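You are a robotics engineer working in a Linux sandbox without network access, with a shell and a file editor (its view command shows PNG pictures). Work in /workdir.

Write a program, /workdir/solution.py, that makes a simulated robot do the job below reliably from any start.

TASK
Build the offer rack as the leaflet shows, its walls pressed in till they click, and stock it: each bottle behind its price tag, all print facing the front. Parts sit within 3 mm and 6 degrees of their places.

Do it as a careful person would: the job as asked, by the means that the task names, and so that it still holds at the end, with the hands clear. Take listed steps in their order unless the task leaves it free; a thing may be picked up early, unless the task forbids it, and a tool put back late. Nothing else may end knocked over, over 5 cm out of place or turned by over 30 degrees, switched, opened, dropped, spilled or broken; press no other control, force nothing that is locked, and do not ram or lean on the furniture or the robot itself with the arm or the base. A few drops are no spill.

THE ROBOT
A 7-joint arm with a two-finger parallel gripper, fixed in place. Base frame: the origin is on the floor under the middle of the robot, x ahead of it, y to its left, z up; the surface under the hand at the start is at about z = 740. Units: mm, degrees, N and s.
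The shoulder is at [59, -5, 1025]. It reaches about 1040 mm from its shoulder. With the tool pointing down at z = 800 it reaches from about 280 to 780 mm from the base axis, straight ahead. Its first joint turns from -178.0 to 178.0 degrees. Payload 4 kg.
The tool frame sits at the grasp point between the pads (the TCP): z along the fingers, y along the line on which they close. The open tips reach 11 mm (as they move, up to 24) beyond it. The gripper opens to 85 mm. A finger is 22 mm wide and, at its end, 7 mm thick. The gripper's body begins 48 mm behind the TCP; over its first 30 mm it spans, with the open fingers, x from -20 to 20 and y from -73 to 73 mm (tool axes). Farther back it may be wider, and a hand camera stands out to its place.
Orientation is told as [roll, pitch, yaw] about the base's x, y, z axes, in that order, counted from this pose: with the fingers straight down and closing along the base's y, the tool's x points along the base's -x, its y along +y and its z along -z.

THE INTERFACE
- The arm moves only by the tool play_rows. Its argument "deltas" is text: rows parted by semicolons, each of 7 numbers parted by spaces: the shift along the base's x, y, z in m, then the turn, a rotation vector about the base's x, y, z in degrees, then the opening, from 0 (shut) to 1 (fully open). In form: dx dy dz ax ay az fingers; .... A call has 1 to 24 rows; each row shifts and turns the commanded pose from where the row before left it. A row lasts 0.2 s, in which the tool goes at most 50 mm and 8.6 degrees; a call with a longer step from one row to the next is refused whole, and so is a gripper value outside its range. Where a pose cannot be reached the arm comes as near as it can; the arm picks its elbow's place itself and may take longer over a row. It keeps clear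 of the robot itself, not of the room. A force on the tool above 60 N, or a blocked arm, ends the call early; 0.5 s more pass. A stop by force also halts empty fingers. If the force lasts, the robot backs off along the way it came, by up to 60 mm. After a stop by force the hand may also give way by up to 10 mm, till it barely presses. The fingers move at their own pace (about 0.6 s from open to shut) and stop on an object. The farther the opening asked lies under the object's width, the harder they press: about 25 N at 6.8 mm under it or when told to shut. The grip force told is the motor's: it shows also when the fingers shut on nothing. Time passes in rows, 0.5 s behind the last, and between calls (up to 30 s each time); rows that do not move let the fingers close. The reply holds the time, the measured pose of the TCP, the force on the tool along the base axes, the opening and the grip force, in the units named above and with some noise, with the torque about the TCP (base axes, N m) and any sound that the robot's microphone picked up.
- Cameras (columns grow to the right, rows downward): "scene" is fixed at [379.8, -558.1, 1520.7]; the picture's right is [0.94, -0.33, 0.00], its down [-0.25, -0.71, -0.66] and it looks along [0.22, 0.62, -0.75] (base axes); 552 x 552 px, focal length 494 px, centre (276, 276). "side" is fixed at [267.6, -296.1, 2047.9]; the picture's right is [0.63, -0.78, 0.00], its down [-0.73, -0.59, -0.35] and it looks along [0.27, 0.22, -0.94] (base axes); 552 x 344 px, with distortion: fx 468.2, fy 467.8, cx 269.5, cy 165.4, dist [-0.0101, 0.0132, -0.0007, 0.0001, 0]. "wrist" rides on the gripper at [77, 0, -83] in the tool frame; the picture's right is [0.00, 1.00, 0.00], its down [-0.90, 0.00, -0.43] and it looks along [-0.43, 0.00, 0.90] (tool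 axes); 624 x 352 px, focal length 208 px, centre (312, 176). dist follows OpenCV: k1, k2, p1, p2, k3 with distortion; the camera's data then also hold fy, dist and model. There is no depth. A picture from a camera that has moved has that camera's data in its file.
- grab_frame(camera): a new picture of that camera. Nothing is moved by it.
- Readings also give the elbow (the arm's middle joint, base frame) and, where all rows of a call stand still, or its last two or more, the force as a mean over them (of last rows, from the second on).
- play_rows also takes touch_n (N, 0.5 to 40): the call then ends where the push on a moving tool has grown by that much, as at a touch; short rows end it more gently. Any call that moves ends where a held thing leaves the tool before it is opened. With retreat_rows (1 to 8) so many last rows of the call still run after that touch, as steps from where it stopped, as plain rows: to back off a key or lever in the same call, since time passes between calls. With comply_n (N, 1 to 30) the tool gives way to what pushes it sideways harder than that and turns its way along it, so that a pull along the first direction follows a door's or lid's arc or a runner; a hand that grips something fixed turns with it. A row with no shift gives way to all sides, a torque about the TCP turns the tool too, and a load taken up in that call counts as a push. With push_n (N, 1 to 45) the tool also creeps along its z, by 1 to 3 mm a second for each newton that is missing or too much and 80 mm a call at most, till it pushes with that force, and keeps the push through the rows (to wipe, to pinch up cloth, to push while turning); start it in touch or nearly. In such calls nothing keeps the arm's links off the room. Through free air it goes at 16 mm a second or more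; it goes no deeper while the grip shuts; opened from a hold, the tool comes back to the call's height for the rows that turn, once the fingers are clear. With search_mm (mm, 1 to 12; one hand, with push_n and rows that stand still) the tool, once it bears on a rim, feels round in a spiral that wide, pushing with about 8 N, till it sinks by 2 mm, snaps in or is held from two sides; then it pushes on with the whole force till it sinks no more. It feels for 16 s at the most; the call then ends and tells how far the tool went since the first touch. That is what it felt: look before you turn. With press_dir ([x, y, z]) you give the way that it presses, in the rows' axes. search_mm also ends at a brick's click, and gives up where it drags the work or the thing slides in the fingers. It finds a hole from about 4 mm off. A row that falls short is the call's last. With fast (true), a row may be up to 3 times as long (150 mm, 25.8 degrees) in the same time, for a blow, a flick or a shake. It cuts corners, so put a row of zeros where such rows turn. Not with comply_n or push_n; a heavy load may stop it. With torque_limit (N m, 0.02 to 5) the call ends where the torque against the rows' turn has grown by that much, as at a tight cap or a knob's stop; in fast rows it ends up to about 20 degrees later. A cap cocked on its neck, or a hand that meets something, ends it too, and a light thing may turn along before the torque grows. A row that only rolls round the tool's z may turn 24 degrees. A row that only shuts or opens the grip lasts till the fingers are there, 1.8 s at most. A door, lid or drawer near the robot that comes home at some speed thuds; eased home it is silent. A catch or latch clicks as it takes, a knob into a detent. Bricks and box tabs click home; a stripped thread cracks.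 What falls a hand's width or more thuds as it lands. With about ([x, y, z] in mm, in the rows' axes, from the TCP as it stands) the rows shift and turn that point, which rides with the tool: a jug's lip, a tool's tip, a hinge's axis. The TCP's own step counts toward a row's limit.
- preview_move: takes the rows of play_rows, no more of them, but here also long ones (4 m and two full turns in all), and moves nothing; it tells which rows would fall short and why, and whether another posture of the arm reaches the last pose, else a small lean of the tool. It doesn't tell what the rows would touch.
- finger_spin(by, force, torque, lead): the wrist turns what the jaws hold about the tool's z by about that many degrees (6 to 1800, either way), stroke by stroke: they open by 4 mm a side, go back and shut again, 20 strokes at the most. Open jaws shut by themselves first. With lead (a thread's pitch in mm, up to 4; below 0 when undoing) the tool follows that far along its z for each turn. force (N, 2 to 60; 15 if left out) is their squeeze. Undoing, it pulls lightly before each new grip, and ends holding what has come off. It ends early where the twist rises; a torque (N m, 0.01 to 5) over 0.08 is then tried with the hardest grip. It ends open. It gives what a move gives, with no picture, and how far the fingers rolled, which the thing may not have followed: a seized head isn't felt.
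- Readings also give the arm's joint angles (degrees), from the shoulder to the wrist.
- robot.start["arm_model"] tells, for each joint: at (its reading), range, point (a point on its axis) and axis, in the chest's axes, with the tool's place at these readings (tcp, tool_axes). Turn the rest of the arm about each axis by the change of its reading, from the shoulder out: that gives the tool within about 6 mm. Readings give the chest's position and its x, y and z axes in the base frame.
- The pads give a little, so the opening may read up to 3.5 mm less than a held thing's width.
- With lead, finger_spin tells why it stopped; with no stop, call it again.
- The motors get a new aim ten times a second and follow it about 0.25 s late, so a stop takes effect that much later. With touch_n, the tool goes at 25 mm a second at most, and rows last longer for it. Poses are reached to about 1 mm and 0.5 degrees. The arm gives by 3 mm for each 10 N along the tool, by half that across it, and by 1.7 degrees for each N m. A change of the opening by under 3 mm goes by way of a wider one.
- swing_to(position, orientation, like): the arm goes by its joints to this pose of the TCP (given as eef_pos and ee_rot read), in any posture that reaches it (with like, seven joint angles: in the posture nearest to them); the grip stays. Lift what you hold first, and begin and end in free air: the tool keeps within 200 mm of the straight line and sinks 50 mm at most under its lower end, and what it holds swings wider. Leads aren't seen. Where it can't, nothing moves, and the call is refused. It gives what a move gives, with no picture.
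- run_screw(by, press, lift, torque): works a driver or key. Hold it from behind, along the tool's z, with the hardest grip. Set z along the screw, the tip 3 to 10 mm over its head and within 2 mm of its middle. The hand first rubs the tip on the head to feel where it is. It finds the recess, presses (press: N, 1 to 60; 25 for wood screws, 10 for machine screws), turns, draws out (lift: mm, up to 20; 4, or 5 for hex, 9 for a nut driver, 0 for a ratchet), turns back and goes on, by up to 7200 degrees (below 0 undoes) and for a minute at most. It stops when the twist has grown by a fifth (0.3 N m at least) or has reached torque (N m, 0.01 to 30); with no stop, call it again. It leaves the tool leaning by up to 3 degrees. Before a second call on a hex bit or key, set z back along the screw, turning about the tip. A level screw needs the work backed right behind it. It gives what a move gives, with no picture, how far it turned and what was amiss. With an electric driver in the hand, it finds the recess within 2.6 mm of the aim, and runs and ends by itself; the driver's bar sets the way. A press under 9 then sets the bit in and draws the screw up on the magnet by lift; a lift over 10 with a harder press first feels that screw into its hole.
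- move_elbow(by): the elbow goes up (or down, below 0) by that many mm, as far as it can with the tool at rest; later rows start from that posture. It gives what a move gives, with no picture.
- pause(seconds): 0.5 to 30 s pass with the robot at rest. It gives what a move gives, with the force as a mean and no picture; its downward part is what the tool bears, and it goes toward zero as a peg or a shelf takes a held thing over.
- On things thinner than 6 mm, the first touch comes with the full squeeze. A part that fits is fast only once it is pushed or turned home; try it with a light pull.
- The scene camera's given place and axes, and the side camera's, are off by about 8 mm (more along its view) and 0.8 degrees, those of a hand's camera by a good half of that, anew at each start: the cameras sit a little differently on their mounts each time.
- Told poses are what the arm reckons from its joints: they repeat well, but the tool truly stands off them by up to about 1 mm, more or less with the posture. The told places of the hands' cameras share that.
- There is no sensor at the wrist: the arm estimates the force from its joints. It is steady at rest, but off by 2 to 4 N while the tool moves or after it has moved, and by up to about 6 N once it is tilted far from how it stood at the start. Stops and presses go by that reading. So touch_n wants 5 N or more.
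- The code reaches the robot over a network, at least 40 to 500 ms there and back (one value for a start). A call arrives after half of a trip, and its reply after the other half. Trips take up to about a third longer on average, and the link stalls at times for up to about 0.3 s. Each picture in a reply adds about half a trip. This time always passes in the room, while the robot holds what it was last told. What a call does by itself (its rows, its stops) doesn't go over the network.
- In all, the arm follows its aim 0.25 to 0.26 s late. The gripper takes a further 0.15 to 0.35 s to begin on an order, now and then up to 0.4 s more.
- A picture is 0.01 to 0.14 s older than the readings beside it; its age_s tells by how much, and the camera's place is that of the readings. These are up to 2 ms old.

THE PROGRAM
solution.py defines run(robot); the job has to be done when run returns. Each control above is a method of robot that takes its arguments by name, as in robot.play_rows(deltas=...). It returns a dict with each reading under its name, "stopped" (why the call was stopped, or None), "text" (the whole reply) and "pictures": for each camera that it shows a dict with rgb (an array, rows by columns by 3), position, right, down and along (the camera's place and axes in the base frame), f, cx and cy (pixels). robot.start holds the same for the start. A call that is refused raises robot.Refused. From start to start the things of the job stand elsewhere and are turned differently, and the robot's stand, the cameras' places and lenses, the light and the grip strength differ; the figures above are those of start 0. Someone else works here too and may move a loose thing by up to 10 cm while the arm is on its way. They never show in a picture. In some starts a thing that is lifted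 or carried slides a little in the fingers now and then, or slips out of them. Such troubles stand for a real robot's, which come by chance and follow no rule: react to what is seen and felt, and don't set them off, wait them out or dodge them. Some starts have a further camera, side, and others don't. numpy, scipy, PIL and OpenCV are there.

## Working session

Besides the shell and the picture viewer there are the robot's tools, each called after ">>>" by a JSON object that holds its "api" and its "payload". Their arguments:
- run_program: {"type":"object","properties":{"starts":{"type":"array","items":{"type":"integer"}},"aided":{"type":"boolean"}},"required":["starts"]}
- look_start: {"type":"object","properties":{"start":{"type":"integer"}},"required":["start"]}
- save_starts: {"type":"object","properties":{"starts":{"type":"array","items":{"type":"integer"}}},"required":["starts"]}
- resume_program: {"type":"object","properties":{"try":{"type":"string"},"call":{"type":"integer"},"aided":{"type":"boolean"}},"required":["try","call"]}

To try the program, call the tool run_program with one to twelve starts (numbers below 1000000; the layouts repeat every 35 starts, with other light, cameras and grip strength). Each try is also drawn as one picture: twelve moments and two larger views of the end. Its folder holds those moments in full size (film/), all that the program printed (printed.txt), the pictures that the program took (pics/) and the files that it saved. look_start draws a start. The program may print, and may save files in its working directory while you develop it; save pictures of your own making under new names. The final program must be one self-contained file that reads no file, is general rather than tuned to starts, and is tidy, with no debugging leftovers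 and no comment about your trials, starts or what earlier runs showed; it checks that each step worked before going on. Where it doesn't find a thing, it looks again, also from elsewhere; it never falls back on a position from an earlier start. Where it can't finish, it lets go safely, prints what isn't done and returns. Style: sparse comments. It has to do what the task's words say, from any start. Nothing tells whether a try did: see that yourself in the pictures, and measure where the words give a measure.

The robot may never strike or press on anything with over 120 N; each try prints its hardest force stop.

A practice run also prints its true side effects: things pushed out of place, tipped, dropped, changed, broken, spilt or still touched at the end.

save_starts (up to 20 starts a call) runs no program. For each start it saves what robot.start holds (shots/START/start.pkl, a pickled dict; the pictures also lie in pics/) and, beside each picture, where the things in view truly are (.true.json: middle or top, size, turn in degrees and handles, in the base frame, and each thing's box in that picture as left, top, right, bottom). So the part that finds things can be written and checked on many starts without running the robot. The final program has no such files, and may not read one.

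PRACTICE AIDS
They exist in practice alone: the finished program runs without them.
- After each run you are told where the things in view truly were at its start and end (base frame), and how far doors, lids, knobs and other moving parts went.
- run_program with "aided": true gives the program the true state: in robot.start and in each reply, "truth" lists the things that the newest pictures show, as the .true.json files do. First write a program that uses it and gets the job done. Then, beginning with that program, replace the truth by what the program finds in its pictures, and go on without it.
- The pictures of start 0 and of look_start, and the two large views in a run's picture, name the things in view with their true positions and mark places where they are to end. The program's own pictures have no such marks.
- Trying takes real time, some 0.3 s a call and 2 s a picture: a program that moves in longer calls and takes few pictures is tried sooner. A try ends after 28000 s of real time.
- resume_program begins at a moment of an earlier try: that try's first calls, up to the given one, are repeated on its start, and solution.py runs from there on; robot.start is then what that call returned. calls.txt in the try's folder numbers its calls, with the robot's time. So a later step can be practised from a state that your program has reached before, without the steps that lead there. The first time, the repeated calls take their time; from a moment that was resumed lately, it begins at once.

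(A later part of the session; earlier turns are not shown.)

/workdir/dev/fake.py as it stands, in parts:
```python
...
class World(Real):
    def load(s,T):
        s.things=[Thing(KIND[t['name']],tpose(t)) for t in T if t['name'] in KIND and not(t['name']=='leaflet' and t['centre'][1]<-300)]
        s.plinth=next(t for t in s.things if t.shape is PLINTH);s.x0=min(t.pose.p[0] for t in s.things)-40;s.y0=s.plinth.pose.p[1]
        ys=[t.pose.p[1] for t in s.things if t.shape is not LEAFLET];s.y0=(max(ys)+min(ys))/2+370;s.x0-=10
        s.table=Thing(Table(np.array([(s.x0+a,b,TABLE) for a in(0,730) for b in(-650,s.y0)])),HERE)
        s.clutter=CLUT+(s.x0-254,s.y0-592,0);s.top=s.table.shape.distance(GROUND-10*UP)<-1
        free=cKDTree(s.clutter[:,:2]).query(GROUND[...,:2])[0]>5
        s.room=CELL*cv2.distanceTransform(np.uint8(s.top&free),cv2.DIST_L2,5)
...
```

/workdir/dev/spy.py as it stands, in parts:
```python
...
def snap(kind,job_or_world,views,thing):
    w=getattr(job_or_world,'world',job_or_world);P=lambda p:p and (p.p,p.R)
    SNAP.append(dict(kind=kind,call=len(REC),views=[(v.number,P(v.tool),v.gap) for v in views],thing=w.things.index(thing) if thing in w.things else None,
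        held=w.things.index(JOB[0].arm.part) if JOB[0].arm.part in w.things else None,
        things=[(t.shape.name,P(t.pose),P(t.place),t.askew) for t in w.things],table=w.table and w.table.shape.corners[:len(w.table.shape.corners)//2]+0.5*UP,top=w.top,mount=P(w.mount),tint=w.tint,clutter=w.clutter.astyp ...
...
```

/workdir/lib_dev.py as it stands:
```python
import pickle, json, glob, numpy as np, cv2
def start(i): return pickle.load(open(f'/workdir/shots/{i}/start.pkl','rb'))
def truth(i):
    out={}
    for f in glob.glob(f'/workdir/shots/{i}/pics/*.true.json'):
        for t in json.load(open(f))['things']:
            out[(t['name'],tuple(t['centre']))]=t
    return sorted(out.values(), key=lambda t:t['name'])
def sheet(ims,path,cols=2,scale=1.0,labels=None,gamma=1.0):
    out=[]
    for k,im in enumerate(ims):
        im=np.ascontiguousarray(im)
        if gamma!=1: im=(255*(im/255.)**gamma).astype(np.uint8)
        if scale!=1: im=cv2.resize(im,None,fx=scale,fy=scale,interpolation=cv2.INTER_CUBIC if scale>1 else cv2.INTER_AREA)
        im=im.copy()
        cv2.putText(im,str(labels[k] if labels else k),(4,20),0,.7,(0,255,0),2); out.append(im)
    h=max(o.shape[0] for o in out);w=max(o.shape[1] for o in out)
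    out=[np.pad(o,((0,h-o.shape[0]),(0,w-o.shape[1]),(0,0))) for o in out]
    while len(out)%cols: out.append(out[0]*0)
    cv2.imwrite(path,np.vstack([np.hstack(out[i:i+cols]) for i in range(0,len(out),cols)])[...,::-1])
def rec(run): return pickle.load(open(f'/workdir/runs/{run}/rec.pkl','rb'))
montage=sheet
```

```bash
cd /workdir && cat src/d1_view.py src/d2_fit.py
```

```text
# ---------------------------------------------------------------- pictures

# Each paint's shades: share, then mean and spread of log red/green, blue/green and brightness against wood.
PALETTE = (
    (WOOD, 1.0, (0.00, 0.00, 0.00), (0.03, 0.035, 0.12)),
    (WOOD, 0.1, (0.01, -0.01, -0.35), (0.035, 0.045, 0.22)),
    (FLOOR, 1.0, (0.29, -0.37, -1.20), (0.07, 0.13, 0.28)),
    (WHITE, 0.7, (-0.19, 0.25, 0.42), (0.035, 0.045, 0.22)),
    (WHITE, 0.1, (-0.19, 0.24, -0.13), (0.04, 0.05, 0.31)),
    (WHITE, 0.2, (-0.13, 0.17, -0.03), (0.04, 0.04, 0.23)),
    (RED, 0.5, (0.33, 0.13, -0.36), (0.17, 0.07, 0.24)),
    (RED, 0.3, (0.33, -0.04, -0.92), (0.10, 0.11, 0.24)),
    (RED, 0.3, (0.85, 0.06, -0.85), (0.22, 0.13, 0.32)),
    (RED, 0.2, (0.06, 0.235, -1.00), (0.07, 0.035, 0.28)),
    (BLUE, 0.8, (-0.39, 0.33, -0.01), (0.05, 0.05, 0.28)),
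    (BLUE, 0.2, (-0.30, 0.26, -0.18), (0.05, 0.05, 0.28)),
    (DARK, 0.8, (-0.19, 0.28, -0.74), (0.04, 0.05, 0.25)),
    (DARK, 0.3, (-0.10, 0.16, -0.90), (0.04, 0.06, 0.32)),
    (DARK, 0.2, (-0.16, 0.22, -1.60), (0.07, 0.08, 0.35)),
    (PURPLE, 0.5, (0.12, 0.60, -0.79), (0.06, 0.16, 0.24)),
    (PURPLE, 0.3, (-0.02, 0.52, -0.24), (0.06, 0.14, 0.30)),
    (PURPLE, 0.3, (0.10, 0.91, -0.16), (0.06, 0.12, 0.16)),
    (PURPLE, 0.1, (-0.14, 0.54, -0.90), (0.05, 0.08, 0.25)),
    (YELLOW, 0.3, (-0.08, -0.47, -0.24), (0.05, 0.23, 0.24)),
    (YELLOW, 0.8, (0.00, -0.95, -0.70), (0.06, 0.33, 0.24)),
)
# Further shades for level faces that are seen from straight above, and how narrow their glare is.
GLARING = (((WOOD, 2.0, (-0.05, 0.08, 0.06), (0.04, 0.05, 0.15)), 1.0),
           ((DARK, 2.0, (-0.13, 0.17, -0.12), (0.04, 0.05, 0.17)), 0.3))


def log_colour(rgb):
    red, green, blue = np.log(cv2.GaussianBlur(rgb.astype(np.float32), (0, 0), 0.7) + 10).transpose(2, 0, 1)
    return np.dstack([red - green, blue - green, (red + green + blue) / 3])


def wood_colour(colour, usable, tint):
    """The colour that the table's wood has, or would have, at each pixel."""
    small = colour[::8, ::8]
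    lit = usable * np.clip((small[..., 2] - 3.7) / 0.5, 0, 1)
    around = wood = usual = np.r_[tint, 4.8]
    for _ in range(4):
        weight = lit * np.exp(-(((small - around)[..., :2] / (0.04, 0.05)) ** 2).sum(2) / 2)
        wood = (np.tensordot(weight, small, 2) + 20 * usual) / (weight.sum() + 20)
        near = cv2.GaussianBlur(np.dstack([small * weight[..., None], weight]), (0, 0), 4)
        around = (near[..., :3] + 0.03 * wood) / (near[..., 3:] + 0.03)
    return cv2.resize(around.astype(np.float32), colour.shape[1::-1])


def paint_odds(colour, glare):
    """How likely each pixel is to show each paint."""
    odds = np.zeros((OTHER + 1, *glare.shape), np.float32)
    odds[OTHER] = 0.3
    channels = np.ascontiguousarray(colour.transpose(2, 0, 1))
    for (paint, share, mean, spread), narrow in (*product(PALETTE, [0]), *GLARING):
        off = sum(((channel - m) / s) ** 2 for channel, m, s in zip(channels, mean, spread))
        density = np.exp(-np.minimum(off, 60) / 2) * np.float32(share / np.prod(spread))
        odds[paint] += density * glare ** narrow if narrow else density
    return odds / odds.sum(0)


class View:
    """One picture of the wrist camera."""

    def __init__(self, picture, tool, gap, tint, mount):
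        self.rgb, self.tool, self.gap = np.asarray(picture["rgb"])[..., :3], tool, gap
        u, _, vt = np.linalg.svd(np.array([picture["right"], picture["down"], picture["along"]]).T)
        self.told = Pose(np.array(picture["position"], float), u @ vt)
        self.focal, self.centre = picture["f"], np.array([picture["cx"], picture["cy"]]) - 0.5
        self.size = np.array(self.rgb.shape[1::-1])
        grid = np.mgrid[0.5:self.size[1]:2, 0.5:self.size[0]:2][::-1].transpose(1, 2, 0)
        self.rays = np.dstack([(grid - self.centre) / self.focal, np.ones(grid.shape[:2])])
        self.remount(mount)
        colour, rays = log_colour(self.rgb), unit(self.rays @ self.told.R.T)
        glare = np.exp(-(rays[..., :2] ** 2).sum(2) / 0.04)
        usable = (self.open[::2, ::2] * (rays[..., 2] < -0.2) * (1 - glare) ** 2)[::4, ::4]
        if tint is None:
            ground = (self.told.p + rays * (TABLE - self.told.p[2]) / np.minimum(rays[..., 2:], -0.1))[::4, ::4]
            middle = np.hypot(*(ground[..., :2] - (520, 120)).transpose(2, 0, 1)) < 230
            tint = np.median(colour[::8, ::8][middle & (usable > 0.5)], 0)[:2]
        self.tint = tint
        self.odds = paint_odds(colour - wood_colour(colour, usable, tint), cv2.resize(glare, self.size))
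        self.channels = self.rgb.astype(np.float32)

    def remount(self, mount):
        """Take this as the camera's true pose against its told one (None: not yet known)."""
        self.camera = self.told @ (mount or HERE)
        self.layers = {}
        slack = 1.0 if mount else 4.0
        hand = np.zeros(self.rgb.shape[:2], np.uint8)
        for (low, high), side in product(hand_boxes(self.gap)[:4], (1, -1)):
            corners = np.array(list(product(*zip(low - slack, high + slack)))) * (1, side, 1)
            pixels, _ = self.project(self.tool.apply(corners))
            cv2.fillConvexPoly(hand, cv2.convexHull(pixels.round().astype(np.int32)), 1)
        self.open = np.pad(hand[1:-1, 1:-1] == 0, 1)

    def project(self, points, camera=None):
        seen = (camera or self.camera).local(points)
        return seen[..., :2] / np.maximum(seen[..., 2:], 5) * self.focal + self.centre, seen[..., 2]

    def index(self, pixels, depth):
        """Row and column of each pixel, and whether it is in the picture and clear of the hand."""
        column, row = (np.clip(pixels[..., k] + 0.5, 0, self.size[k] - 1).astype(int) for k in (0, 1))
        return row, column, self.open[row, column] & (depth > 20)

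    def sample(self, image, pixels):
        where = pixels.reshape(len(pixels), -1, 2).astype(np.float32)
        values = cv2.remap(image, where, None, cv2.INTER_LINEAR, borderMode=cv2.BORDER_REPLICATE)
        return values.reshape(pixels.shape[:-1] + image.shape[2:])

    def layer(self, shape, pose):
        """The window that a thing covers, with its depth and paint there, at half size."""
        if (shape, pose) not in self.layers:
            pixels, ahead = self.project(pose.apply(shape.corners))
            low, high = (np.clip(corner / 2, 0, self.size // 2).astype(int) for corner in (pixels.min(0), pixels.max(0) + 2))
            window = slice(low[1], high[1] * (ahead.max() > 0)), slice(low[0], high[0])
            eye = pose.inverse() @ self.camera
            rays = self.rays[window].reshape(-1, 3) @ eye.R.T
            depth = np.min([solid.hit(eye.p, rays) for solid in shape.solids], 0)
            paint = shape.paint(eye.p + np.minimum(depth, 1e4)[:, None] * rays)
            size = self.rays[window].shape[:2]
            self.layers[shape, pose] = window, depth.reshape(size), paint.reshape(size)
        return self.layers[shape, pose]

    def render(self, things):
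        """Depth, paint and index of the nearest thing at each pixel, at half size."""
        depth = np.full(self.rays.shape[:2], np.inf, np.float32)
        paint, owner = np.full((2, *depth.shape), -1, np.int8)
        for k, thing in enumerate(things):
            window, own_depth, own_paint = self.layer(thing.shape, thing.pose)
            nearer = own_depth < depth[window]
            depth[window][nearer], paint[window][nearer], owner[window][nearer] = own_depth[nearer], own_paint[nearer], k
        return depth, paint, owner


# ---------------------------------------------------------------- fitting shapes to pictures

SHIFT_AND_TURN = np.array([1, 1, 1, 1.5, 1.5, 1.5])
RANDOM = np.random.default_rng(0)


class Backdrop:
    """A view together with what the known things already account for in it."""

    def __init__(self, view, known):
        self.view = view
        self.depth, self.paint, _ = view.render(known)

    @cached_property
    def sight(self):
        """How deep the view is clear at each pixel."""
        return (cv2.resize(self.depth, self.view.size, interpolation=cv2.INTER_NEAREST) * np.where(self.view.open, 1, -1)).ravel() + 3

    @cached_property
    def known(self):
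        """For each paint, the pixels at and around known things of that paint."""
        wide = [cv2.dilate(np.uint8(self.paint == paint), np.ones((3, 3))) for paint in range(OTHER + 1)]
        return np.repeat(np.repeat(np.array(wide, bool), 2, 1), 2, 2)

    @cached_property
    def gain(self):
        """What each pixel says for a new thing of each paint."""
        return np.minimum(self.view.odds - 0.35 * self.telling, np.float32(1) - self.known * np.float32(0.95)).ravel()

    @cached_property
    def telling(self):
        """For each paint, how far each pixel can speak against it: shade between things and glare on grey do not."""
        odds, behind = self.view.odds, np.repeat(np.repeat(self.paint, 2, 0), 2, 1)
        telling = np.repeat(1 - odds[DARK:DARK + 1] * (behind > WOOD), len(odds), 0)
        telling[WHITE], telling[DARK] = 1 - odds[DARK], 1 - odds[WHITE] * (behind == WOOD)
        return telling

    def weigh(self, patches, p, R):
        """For each pose and patch: the area in sight, as large as it looks, and the pixel's number."""
        view, (points, areas, _) = self.view, patches
        lens = np.r_[np.c_[view.focal * np.eye(2), view.centre + 0.5], [UP]] @ view.camera.R.T
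        to_picture = np.concatenate([lens @ R, ((p - view.camera.p) @ lens.T)[..., None]], 2).astype(np.float32)
        column, row, depth = to_picture.transpose(1, 0, 2) @ np.c_[points, np.ones(len(points))].T.astype(np.float32)
        eye = np.einsum("pi,pij->pj", view.camera.p - p, R)
        distance = np.linalg.norm(eye - points.mean(0), axis=1)[:, None]
        eye = np.c_[eye, -np.ones(len(p))] / distance * (distance.mean() / distance) ** 2
        facing = eye.astype(np.float32) @ np.c_[areas, dot(areas, points)].T.astype(np.float32)
        depth = np.maximum(depth, 0.1)
        column, row = (np.clip(a / depth, 0, size - 1).astype(np.int32) for a, size in zip((column, row), view.size.tolist()))
        pixel = row * int(view.size[0]) + column
        return np.maximum(facing, 0) * (self.sight.take(pixel) > depth), pixel

    def score(self, patches, p, R):
        """The area that shows the right paint, less that which shows another."""
        area, pixel = self.weigh(patches, p, R)
        return np.einsum("ps,ps->p", area, self.gain.take(pixel + (patches[2] * len(self.sight)).astype(np.int32)))

    def tally(self, thing):
        """The thing's area in sight against another paint, and how much of that shows its own, and bare wood."""
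        patches, view = thing.shape.patches, self.view
        area, pixel = (a[0] for a in self.weigh(patches, thing.pose.p[None], thing.pose.R[None]))
        row, column = np.divmod(pixel, view.size[0])
        own = patches[2], row, column
        return np.array([self.telling[own], view.odds[own], view.odds[WOOD, row, column]]) @ (area * ~self.known[own])


def search(patches, backdrops, poses, freedom, spreads, middle, axes=np.eye(3)):
    """Improve on the best of the poses by ever smaller random steps about their point `middle`."""
    p, R = poses.p.reshape(-1, 3), poses.R.reshape(-1, 3, 3)
    for k, spread in enumerate((*spreads, 0)):
        share = 70 if len(p) > 400 else 200 if spread else len(patches[0])
        few = [part[:share] for part in patches]
        scores = sum(backdrop.score(few, p, R) for backdrop in backdrops) * len(patches[0]) / len(few[0])
        order = np.argsort(-scores)
        if not spread:
            return scores[order[0]], Pose(p[order[0]], R[order[0]])
        kept = order[:max(3, 16 >> k)]
        pick = np.resize(kept, 200 if freedom.all() else 110)
        steps = RANDOM.normal(size=(len(pick), 6)) * spread * freedom * SHIFT_AND_TURN @ np.kron(np.eye(2), axes.T)
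        steps[:len(kept)] = 0
        turned = Rotation.from_rotvec(steps[:, 3:], degrees=True).as_matrix() @ R[pick]
        p, R = p[pick] + steps[:, :3] + (R[pick] - turned) @ middle, turned


class Outline:
    """The edges of a thing that a view can show, with their pixels and outward normals."""

    def __init__(self, backdrop, thing):
        view, shape, pose = backdrop.view, thing.shape, thing.pose
        points, along, a, b = shape.edges
        eye = pose.inverse() @ view.camera
        to_eye = unit(eye.p - points)
        face_a, face_b = dot(a, to_eye), dot(b, to_eye)
        rim = face_a * face_b < 0
        crease = (np.minimum(face_a, face_b) > 0.12) & (abs(dot(a, b) - 0.85) > 0.149) & shape.creases_show
        pixels, depth = view.project(pose.apply(points))
        tangent = view.project(pose.apply(points + along))[0] - pixels
        normal = unit(tangent)[:, ::-1] * (1, -1)
        outward = view.project(pose.apply(points + unit(a + b)))[0] - pixels
        normal *= np.where(dot(normal, outward) < 0, -1, 1)[:, None]
        keep = (rim | crease) & (abs(dot(along, to_eye)) < 0.96)
        for offset in (-3, 3):
            row, column, clear = view.index(pixels + offset * normal, depth)
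            keep &= clear & (backdrop.depth[row // 2, column // 2] > depth - 5)
        paint = shape.paint(points - 0.3 * np.where((face_a > face_b)[:, None], b, a))
        keep &= ~rim | (backdrop.paint[row // 2, column // 2] != paint)
        k = np.flatnonzero(keep)
        rays = np.c_[(pixels[k] + 1.5 * normal[k] * rim[k, None] - view.centre) / view.focal, np.ones(len(k))] @ eye.R.T
        own = np.min([solid.hit(eye.p, rays) for solid in shape.solids], 0)
        k = k[np.where(rim[k], np.isinf(own), own > depth[k] - 2)]
        self.view, self.points, self.rim, self.paint = view, pose.apply(points[k]), rim[k], paint[k]
        self.pixels, self.depth, self.normal = pixels[k], depth[k], normal[k]
        self.backdrop, self.behind = backdrop, backdrop.paint[row[k] // 2, column[k] // 2]
        self.length = np.minimum(np.linalg.norm(tangent[k], axis=1) * shape.edge_step / 3, 1)

    def leak(self):
        """Just outside the outline: how far each pixel is from what should lie behind the thing."""
        row, column, _ = self.view.index(self.pixels + 3 * self.normal, self.depth)
        odds, k = self.view.odds[:, row, column], np.arange(len(row))
        expected = self.backdrop.known[:, row, column]
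        expected[WOOD] = True
        expected[DARK] |= (self.behind > WOOD) & (self.paint != DARK)
        return np.where(self.behind < 0, odds[self.paint, k], 1 - (odds * expected).sum(0))[self.rim]

    def own_paint(self, offsets):
        where = self.pixels[:, None] + offsets[:, None] * self.normal[:, None]
        row, column, _ = self.view.index(where, self.depth[:, None])
        return self.view.odds[self.paint[:, None], row, column]

    def match(self, reach):
        """How far outward each edge lies in the picture, and how sure that is."""
        offsets = np.arange(-reach - 2, reach + 2.1, 0.5)
        line = self.pixels[:, None] + offsets[:, None] * self.normal[:, None]
        aside = self.normal[:, None, ::-1] * (1, -1)
        profile = sum(self.view.sample(self.view.channels, line + k * aside) for k in (-1, 0, 1)) / 3
        slope = np.linalg.norm(gaussian_filter1d(profile, 1.3, axis=1, order=1), axis=2)
        strength = slope / (slope + 0.05 * profile.mean((1, 2))[:, None] + 1)
        drop = np.clip(self.own_paint(offsets - 1.5) - self.own_paint(offsets + 2), 0, 1)
        strength *= np.where(self.rim[:, None], 0.15 + 0.85 * drop, 0.8 * (reach < 3.5))
        peak = (slope > np.roll(slope, 1, 1)) & (slope >= np.roll(slope, -1, 1)) & (abs(offsets) <= reach)
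        strength *= peak
        k, best = np.arange(len(slope)), np.argmax(strength * np.exp(-(offsets / reach) ** 2 * 0.7), 1).clip(1, len(offsets) - 2)
        before, at, after = (slope[k, best + i] for i in (-1, 0, 1))
        return offsets[best] + np.clip(0.25 * (before - after) / (before - 2 * at + after - 1e-6), -0.3, 0.3), strength[k, best] ** 2 * self.length

    def leverage(self, pivot):
        """Pixels outward for each mm of shift and each degree of turn about the pivot."""
        view = self.view
        inward = -dot(self.normal, self.pixels - view.centre)
        shift = np.c_[self.normal * view.focal, inward] / self.depth[:, None] @ view.camera.R.T
        return np.c_[shift, np.radians(np.cross(self.points - pivot, shift))]


def solve(jacobian, offsets, weights, spread, scale, so_far=0):
    """A robust least-squares step; the whole way from the start is weighed by its spread."""
    jacobian, drawn = jacobian * spread, so_far / np.where(spread > 0, spread, 1)
    step = np.zeros(len(spread))
    for width in (2 * scale, scale, scale):
        trust = weights / (1 + ((offsets - jacobian @ step) / width) ** 2) / max(scale, 0.7) ** 2
        normal = jacobian.T @ (jacobian * trust[:, None]) + np.eye(len(spread))
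        step = np.linalg.solve(normal, jacobian.T @ (trust * offsets) - drawn)
    return step * spread


def about(pivot, step):
    """The motion of a step that turns about the pivot."""
    return Pose(pivot, np.eye(3)).stepped(step) @ Pose(-pivot, np.eye(3))


def refine(views, group, others, spread, reaches=(4, 2.5, 2), axes=np.eye(3), pivot=None):
    """Move the things of a group as one till their edges meet those in the views."""
    pivot = group[0].middle if pivot is None else pivot
    frame, so_far = np.kron(np.eye(2), axes), np.zeros(6)
    for reach in reaches:
        outlines = [Outline(Backdrop(view, [other for other in (*others, *group) if other is not thing]), thing)
                    for view, thing in product(views, group)]
        outlines = [outline for outline in outlines if len(outline.points)]
        if not outlines:
            break
        offsets, weights = np.hstack([outline.match(reach) for outline in outlines])
        jacobian = np.vstack([outline.leverage(pivot) for outline in outlines]) @ frame
        step = solve(jacobian, offsets, weights, spread, reach / 4, so_far)
        so_far += step
        for thing in group:
            thing.pose = about(pivot, frame @ step) @ thing.pose
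    return so_far


def quality(backdrops, thing):
    """Near 1 where the thing's paint fills its outline and ends there, in more than one view."""
    area, right, _ = sum(backdrop.tally(thing) for backdrop in backdrops)
    leak = np.concatenate([Outline(backdrop, thing).leak() for backdrop in backdrops])
    return right / (area + 0.03 * thing.shape.area) - 0.8 * (leak.sum() + 2) / (len(leak) + 4)


def pocket_contrast(backdrops, plinth):
    """How closely the plinth's darker patches agree with its pockets."""
    top = sheet((-71, -81, PLINTH_TOP), (142, 0, 0), (0, 162, 0), 2.5)
    pocket = np.any([(abs(top[:, :2] - (x, y)) < (w / 2, d / 2)).all(1) for x, y, w, d in PLINTH.pockets], 0)
    total = 0
    for backdrop in backdrops:
        view = backdrop.view
        pixels, depth = view.project(plinth.pose.apply(top))
        row, column, clear = view.index(pixels, depth)
        clear &= view.odds[[WHITE, DARK]][:, row, column].sum(0) > 0.5
        if min(clear[pocket].mean(), clear[~pocket].mean()) > 0.3:
            total -= clear.mean() * np.corrcoef(view.channels[row, column, 1][clear], pocket[clear])[0, 1]
    return total


def read_label(backdrops, bottle, favour):
    """By what angle the bottle's label is turned from its pose, and how well it fits then. Small turns get the favour."""
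    angles, heights = np.arange(-179, 180, 2.0), np.arange(17.5, 54, 1.5)[:, None]
    outward = rot(2, angles - 90)[:, :, 0]
    points = bottle.pose.apply(Bottle.radius * outward + heights[..., None] * UP)
    model = sum(light * np.clip((b - a) / 4 + 0.5 - abs(angles - (a + b) / 2) / 2, 0, 1) * (low <= heights) * (heights <= high)
                for a, b, low, high, light in bottle.shape.blocks)
    model = gaussian_filter1d(model, 1.2, axis=1, mode="wrap")
    turned = np.array([np.roll(model, k, 1).ravel() for k in range(-90, 90)])
    agree, model_spread, seen_spread = np.zeros(180), np.full(180, 0.5), 0.05
    for backdrop in backdrops:
        view = backdrop.view
        pixels, depth = view.project(points)
        row, column, clear = view.index(pixels, depth)
        nearest = cv2.erode(backdrop.depth, np.ones((3, 3)))[row // 2, column // 2]
        facing = dot(outward @ bottle.pose.R.T, unit(view.camera.p - points))
        weight = (clear * (nearest > depth - 3) * np.maximum(facing - 0.15, 0) * np.minimum(200 / depth, 1.3) ** 2).ravel()
        if weight.sum() > 10:
            red, green, blue = view.sample(view.channels, pixels).reshape(-1, 3).T + 5
            pale = np.minimum(green / np.maximum(red, blue), 1)
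            pale -= pale @ weight / weight.sum()
            agree += turned @ (weight * pale)
            model_spread += turned ** 2 @ weight - (turned @ weight) ** 2 / weight.sum()
            seen_spread += pale ** 2 @ weight
    fit = agree / np.sqrt(model_spread * seen_spread)
    k = (fit + favour * (abs(np.arange(-180, 180, 2)) < 22)).argmax()
    before, at, after = fit.take([k - 1, k, k + 1], mode="wrap")
    return 2 * (k - 90) + np.clip((before - after) / (before - 2 * at + after - 1e-9), -1, 1), at
```

```bash
cd /workdir && cat dev/vc.py dev/s1.py dev/lg.sh; tail -n 60 runs/017_start132/log.txt | cut -c1-220
```

```text
"""Loads the present sources and the snapshots of a dev run."""
import sys,os,time,functools; sys.path.insert(0,'/workdir')
from lib_dev import *
for n in('a_geometry','b_shapes','c_kin','d1_view','d2_fit','d3_world','e_plan','f_arm','g_job'):
    f=f'/workdir/src/{n}.py';exec(compile(open(f).read(),f,'exec'))
np.set_printoptions(suppress=True,linewidth=170,precision=2)
KIND={'rack plinth':PLINTH,'red header board':HEADER,'blue front fence':FENCE,'grey divider':DIVIDER,'brown price tag':IRON_TAG,'purple price tag':LUTEIN_TAG,'small iron bottle':IRON,'small lutein bottle':LUTEIN,'leaflet':LEAFLET}
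NAMED={s.name:s for s in KIND.values()}
def tpose(t):
    p=flat(*t['centre'][:2],t['yaw']+(90 if 'div' in t['name'] else 0),t['centre'][2]-t['size'][2]/2)
    return p@flat(0,-96.5,0,0) if t['name']=='leaflet' else p
@functools.lru_cache(2)
def load(run): return [pickle.load(open(f'/workdir/runs/{run}/{n}.pkl','rb')) for n in('rec2','snap')]
def scene(run,s):
    REC=load(run)[0];P=lambda p:p and Pose(*p);w=World()
    w.things=[Thing(NAMED[n],P(p),P(pl),a) for n,p,pl,a in s['things']]
    w.plinth=next((t for t in w.things if t.shape is PLINTH),None)
    if s['table'] is not None: w.table=Thing(Table(s['table']),HERE)
    w.top,w.mount,w.tint,w.clutter,w.room=s['top'],P(s['mount']),s['tint'],s['clutter'],s['room']
    views=[]
    for k,tool,gap in s['views']:
        r=REC[k][1];pic=r['pictures']['wrist'];v=w.view(dict(pic,rgb=cv2.imdecode(pic['rgb'],1)),P(tool),gap);v.truth=r.get('truth',[]);views.append(v)
    pick=lambda k:None if k is None else w.things[k]
    return w,views,pick(s['thing']),pick(s['held'])
def at(run,call): return scene(run,next(s for s in load(run)[1] if s['call']>=call))
def true_of(views,th):
    c=[t for v in views[::-1] for t in v.truth if KIND.get(t['name']) is th.shape]
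    return min(c,key=lambda t:np.linalg.norm(t['centre']-th.middle),default=None)
def err(views,th):
    t=true_of(views,th)
    if t is None: return 'unseen'
    tilt=np.degrees(np.arccos(np.clip(th.pose.R[2,2],-1,1)))
    return f"{th.shape.name[:9]} e{(th.middle-t['centre']).round(1).tolist()} yaw {wrap(th.pose.yaw-tpose(t).yaw,th.shape.period):.1f} tilt {tilt:.0f}/{t['tilt']}{' askew' if th.askew else ''}"
COL=np.array([(200,160,110),(70,35,10),(255,255,255),(230,20,20),(80,200,255),(70,70,80),(150,50,230),(255,230,0),(0,200,0),(0,0,0)],'u1')
def overlay(V,things,extra=None):
    d,p,o=V.render(things);im=(255*(V.rgb/255)**.7).astype('u1');o2=np.kron(o,np.ones((2,2),'i1'))
    im[cv2.morphologyEx((o2+1).astype('u1'),cv2.MORPH_GRADIENT,np.ones((2,2)))>0]=(0,255,0)
    if extra is not None:
        u,z=V.project(extra);r,c,ok=V.index(u,z);im[r[ok],c[ok]]=(255,0,255)
    return im
def paints(V): return COL[V.odds.argmax(0)]
def show(ims,cols=2,scale=1.0):
    if os.path.exists('/tmp/a.png'): os.remove('/tmp/a.png')
    montage(ims,'/tmp/a.png',cols,scale)
"""Replays the surveys of runs with the present code."""
exec(open('/workdir/dev/vc.py').read())
for a in sys.argv[1:]:
    run,*calls=a.split(':')
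    for s in load(run)[1]:
        if s['kind']!='survey' or calls and str(s['call']) not in calls: continue
        w,views,th,held=scene(run,s);t0=time.time();m=w.find_all(views)
        bad=[]
        for t in w.things:
            if t.shape is LEAFLET: continue
            tr=true_of(views,t);e=np.linalg.norm(t.middle-tr['centre']) if tr else 99
            tilt=np.degrees(np.arccos(np.clip(t.pose.R[2,2],-1,1)))
            if e>5 or abs(tilt-tr['tilt'])>8 or t.shape is PLINTH and abs(wrap(t.pose.yaw-tpose(tr).yaw))>3: bad.append(err(views,t))
        print(run,s['call'],len(views),f'{time.time()-t0:.0f}s','missing',[x.name for x in m],bad,flush=True)
#!/bin/bash
# the program's notes of a run, without the lists of the surveys
grep -n '^#' /workdir/runs/$1/log.txt | grep -v -E '#   |# confirm|MISHAP in (confirm|examine|take)|label unread' | sed 's/# MISHAP in [a-z]* /!! /; s/ foot False//; s/ tipped False//' | cut -c1-${2:-150}
#   divider at [459, 341, 768] e[-0.8, 1.9, -0.0] yaw -0.4 tilt 0/0 
#   lutein price tag at [313, -18, 758] e[-0.6, 1.4, -0.0] yaw 0.9 tilt 0/0 
#   iron price tag at [754, -576, 758] e[345.0, -514.6, 0.0] yaw 114.4 tilt 0/0
# MISHAP in advance no front fence was found
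606 t1827.2 follow<withdraw<recover  [315.1, 246.2, 1064.6] [-0.2, -8.1, -142.1] F[0.2, 1.1, -0.8] g85.3/0.1 q[42, 12, -1, 90, -1, 86, -5]  
607 t1835.7 swing<travel<travel<views_from<survey  [430.1, 132.7, 1059.9] [-0.1, 0.1, -11.3] F[0.1, 1.6, 1.3] g85.3/0.1 q[18, 12, -2, 90, 0, 78, 149]  
608 PIC
609 t1838.9 swing<travel<travel<views_from<survey  [301.7, 334.0, 1060.1] [-0.2, 0.1, 20.1] F[1.3, 1.4, 0.7] g85.3/0.0 q[51, 15, -4, 87, 1, 79, 145]  
610 PIC
611 t1843.0 swing<travel<travel<views_from<survey  [436.7, -109.3, 1060.3] [0.2, -0.1, -41.9] F[0.6, 1.6, 1.1] g85.3/0.0 q[-14, 12, 2, 91, -1, 77, 155]  
612 PIC
613 t1851.8 swing<travel<travel<views_from<survey  [686.3, -73.0, 1070.0] [0.1, 12.0, 174.2] F[-0.4, 0.2, 0.4] g85.3/0.0 q[-6, 37, 1, 51, -1, 80, 2]  
614 PIC
615 t1854.0 swing<travel<travel<views_from<survey  [656.2, 213.8, 1070.0] [0.2, 11.9, -162.0] F[0.0, 0.8, 2.2] g85.3/0.0 q[19, 37, -1, 50, 2, 81, -2]  
616 PIC
617 t1856.1 swing<travel<travel<views_from<survey  [512.6, 462.0, 1070.4] [-0.1, 11.8, -138.0] F[-0.7, 0.8, 1.7] g85.3/0.0 q[46, 40, -1, 45, 1, 83, -4]  
618 PIC
# label unread 7
# label unread 7
# found 7 missing ['lutein bottle', 'front fence', 'iron price tag'] 
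#   plinth at [396, 179, 751] e[-0.3, 0.5, -0.0] yaw 0.3 tilt 0/0 
#   leaflet unseen 
#   leaflet unseen 
#   lutein bottle at [556, 26, 782] e[0.1, 1.2, 0.5] yaw 2.6 tilt 0/0 
#   iron bottle at [391, 23, 782] e[0.1, 1.6, 0.5] yaw -0.0 tilt 0/0 
#   iron bottle at [572, -55, 782] e[0.1, 0.8, 0.5] yaw -6.0 tilt 0/0 
#   divider at [489, 453, 768] e[0.1, 1.0, -0.0] yaw -1.3 tilt 0/0 
#   divider at [328, 384, 768] e[-0.6, 1.6, -0.0] yaw 0.1 tilt 0/0 
#   divider at [459, 341, 768] e[-0.7, 2.1, -0.0] yaw -0.1 tilt 0/0 
#   lutein price tag at [314, -18, 758] e[-0.3, 1.4, -0.0] yaw 1.0 tilt 0/0
619 t1871.8 swing<travel<travel<views_from<survey  [300.3, 519.0, 1060.1] [0.1, -0.1, -30.0] F[0.4, 2.3, 0.8] g85.3/0.1 q[65, 38, 0, 50, 0, 92, 85]  
620 PIC
621 t1874.2 swing<travel<travel<views_from<survey  [509.1, 317.5, 1060.3] [0.2, -0.1, -58.0] F[-0.2, 2.8, 1.4] g85.3/0.1 q[36, 34, 2, 57, -1, 89, 88]  
622 PIC
623 t1876.7 swing<travel<travel<views_from<survey  [598.7, 41.4, 1060.0] [0.2, 0.0, -86.0] F[0.2, 1.9, 0.1] g85.3/0.0 q[4, 32, 0, 60, 0, 88, 90]  
624 PIC
625 t1879.5 swing<travel<travel<views_from<survey  [459.1, -244.5, 1060.3] [-0.2, 0.0, -117.9] F[0.3, 1.1, 0.4] g85.3/0.1 q[-32, 22, 0, 76, 0, 82, 94]  
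626 PIC
627 t1885.2 swing<travel<travel<views_from<survey  [400.7, 0.0, 1039.7] [0.1, -8.0, -179.8] F[-1.0, 0.8, 0.6] g85.3/0.0 q[1, 11, 1, 96, 0, 81, 0]  
628 PIC
629 t1888.1 swing<travel<travel<views_from<survey  [315.2, 246.1, 1040.3] [0.1, -8.1, -141.8] F[0.9, 0.8, 0.0] g85.3/0.0 q[42, 13, -2, 93, 0, 82, -5]  
630 PIC
# label unread 13
# label unread 13
# found 13 missing ['front fence'] 
#   plinth at [396, 179, 751] e[-0.3, 0.4, -0.0] yaw 0.2 tilt 0/0 
#   leaflet unseen 
#   leaflet unseen 
#   lutein bottle at [556, 26, 782] e[-0.1, 1.0, 0.5] yaw 4.2 tilt 0/0 
#   iron bottle at [391, 22, 782] e[0.2, 1.4, 0.5] yaw 0.4 tilt 0/0 
#   iron bottle at [572, -55, 782] e[0.4, 1.0, 0.5] yaw 0.5 tilt 0/0 
#   divider at [329, 384, 768] e[0.5, 1.5, -0.0] yaw -0.2 tilt 0/0 
#   divider at [489, 453, 768] e[-0.4, 1.4, -0.0] yaw -0.8 tilt 0/0 
#   divider at [459, 341, 768] e[-0.7, 1.7, -0.0] yaw -0.2 tilt 0/0 
#   lutein price tag at [314, -18, 758] e[-0.4, 1.5, -0.0] yaw 0.7 tilt 0/0 
#   iron price tag at [756, -580, 758] e[347.4, -519.0, 0.0] yaw 104.5 tilt 0/0 
#   lutein bottle at [682, 18, 771] e[125.9, -6.6, -11.3] yaw 111.5 tilt 79/0 askew
# MISHAP in advance no front fence was found
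631 t1910.5 swing<travel<travel<run<run  [431.0, 131.2, 1060.1] [-0.1, 0.1, -11.1] F[-0.3, 1.5, 0.8] g85.3/0.1 q[19, 12, -1, 90, 0, 78, 149]  
632 PIC
```

```bash
cd /workdir && dev/lg.sh 017_start132 200 | head -60; python3 - <<'E'
import pickle
S=pickle.load(open('/workdir/runs/017_start132/snap.pkl','rb'))
print([(s['kind'],s['call']) for s in S][:60])
E
```

```text
17:# found 6 missing [] 
40:# found 10 missing [] 
60:# examined 2 header board at [598, 415, 834] e[-0.3, 1.4, -0.0] yaw 0.8 tilt 0/0
71:# took header board lean 8 cost 0.0 gap 22
93:# examined 2 front fence at [539, 165, 762] e[0.1, 0.8, 0.0] yaw -0.3 tilt 0/0
105:# took front fence lean 8 cost 0.0 gap 22
106:# DROP front fence play_rows row 2 of 8 hold lean 8 from [539.0, 165.0, 740.0]
108:!! the front fence slipped out of the fingers
127:# found 6 missing [] 
149:# examined 2 front fence at [519, 167, 744] e[0.6, 0.6, 0.4] yaw -0.1 tilt 97/98
156:# examined 2 lutein bottle at [482, -66, 782] e[0.5, 0.3, 0.5] yaw 0.0 tilt 0/0
167:# took front fence lean 90 cost 2.9 gap 24 foot True
184:# examined 2 front fence at [482, -66, 847] e[-0.3, 0.3, 0.0] yaw 0.1 tilt 0/0
194:# took front fence lean 8 cost 0.0 gap 22
195:# DROP front fence play_rows row 2 of 8 hold lean 8 from [482.0, -65.0, 825.0]
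197:!! the front fence slipped out of the fingers
214:# found 6 missing ['lutein bottle', 'front fence', 'iron price tag'] 
239:# found 12 missing ['lutein bottle', 'front fence'] 
251:!! no front fence was found
268:# found 6 missing ['front fence'] 
295:# found 12 missing ['lutein bottle', 'front fence'] 
307:!! no front fence was found
324:# found 6 missing ['lutein bottle', 'front fence'] 
350:# found 12 missing ['lutein bottle', 'front fence'] 
362:!! no front fence was found
378:# found 6 missing ['front fence'] 
405:# found 12 missing ['lutein bottle', 'front fence'] 
417:!! no front fence was found
433:# found 6 missing ['lutein bottle', 'front fence', 'iron price tag'] 
458:# found 12 missing ['front fence'] 
471:!! no front fence was found
487:# found 6 missing ['front fence'] 
514:# found 12 missing ['front fence'] 
527:!! no front fence was found
544:# found 6 missing ['front fence'] 
571:# found 12 missing ['front fence'] 
584:!! no front fence was found
601:# found 6 missing ['front fence'] 
628:# found 12 missing ['front fence'] 
641:!! no front fence was found
658:# found 6 missing ['lutein bottle', 'front fence', 'iron price tag'] 
683:# found 12 missing ['lutein bottle', 'front fence'] 
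695:!! no front fence was found
711:# found 6 missing ['lutein bottle', 'front fence', 'iron price tag'] 
736:# found 12 missing ['lutein bottle', 'front fence'] 
748:!! no front fence was found
764:# found 6 missing ['lutein bottle', 'front fence'] 
790:# found 12 missing ['lutein bottle', 'front fence'] 
802:!! no front fence was found
818:# found 6 missing ['lutein bottle', 'front fence', 'iron price tag'] 
843:# found 12 missing ['lutein bottle'] 
864:!! the front fence is not where it was
880:# found 7 missing ['lutein bottle', 'front fence', 'iron price tag'] 
905:# found 13 missing ['lutein bottle', 'front fence'] 
917:!! no front fence was found
933:# found 7 missing ['front fence'] 
960:# found 13 missing ['lutein bottle', 'front fence'] 
972:!! no front fence was found
988:# found 7 missing ['lutein bottle', 'front fence'] 
1014:# found 13 missing ['lutein bottle', 'front fence'] 
[('survey', 13), ('survey', 21), ('confirm', 25), ('confirm', 29), ('confirm', 38), ('confirm', 53), ('confirm', 58), ('survey', 79), ('confirm', 86), ('confirm', 91), ('confirm', 95), ('confirm', 115), ('confirm', 118), ('survey', 138), ('survey', 150), ('survey', 163), ('survey', 175), ('survey', 188), ('survey', 200), ('survey', 213), ('survey', 225), ('survey', 238), ('survey', 250), ('survey', 263), ('survey', 275), ('survey', 288), ('survey', 300), ('survey', 313), ('survey', 325), ('survey', 338), ('survey', 350), ('survey', 363), ('survey', 375), ('survey', 388), ('survey', 400), ('survey', 413), ('survey', 425), ('confirm', 431), ('survey', 444), ('survey', 456), ('survey', 469), ('survey', 481), ('survey', 494), ('survey', 506), ('survey', 519), ('survey', 531), ('survey', 544), ('survey', 556), ('survey', 569), ('survey', 581), ('survey', 594), ('survey', 606), ('survey', 619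), ('survey', 631)]
```

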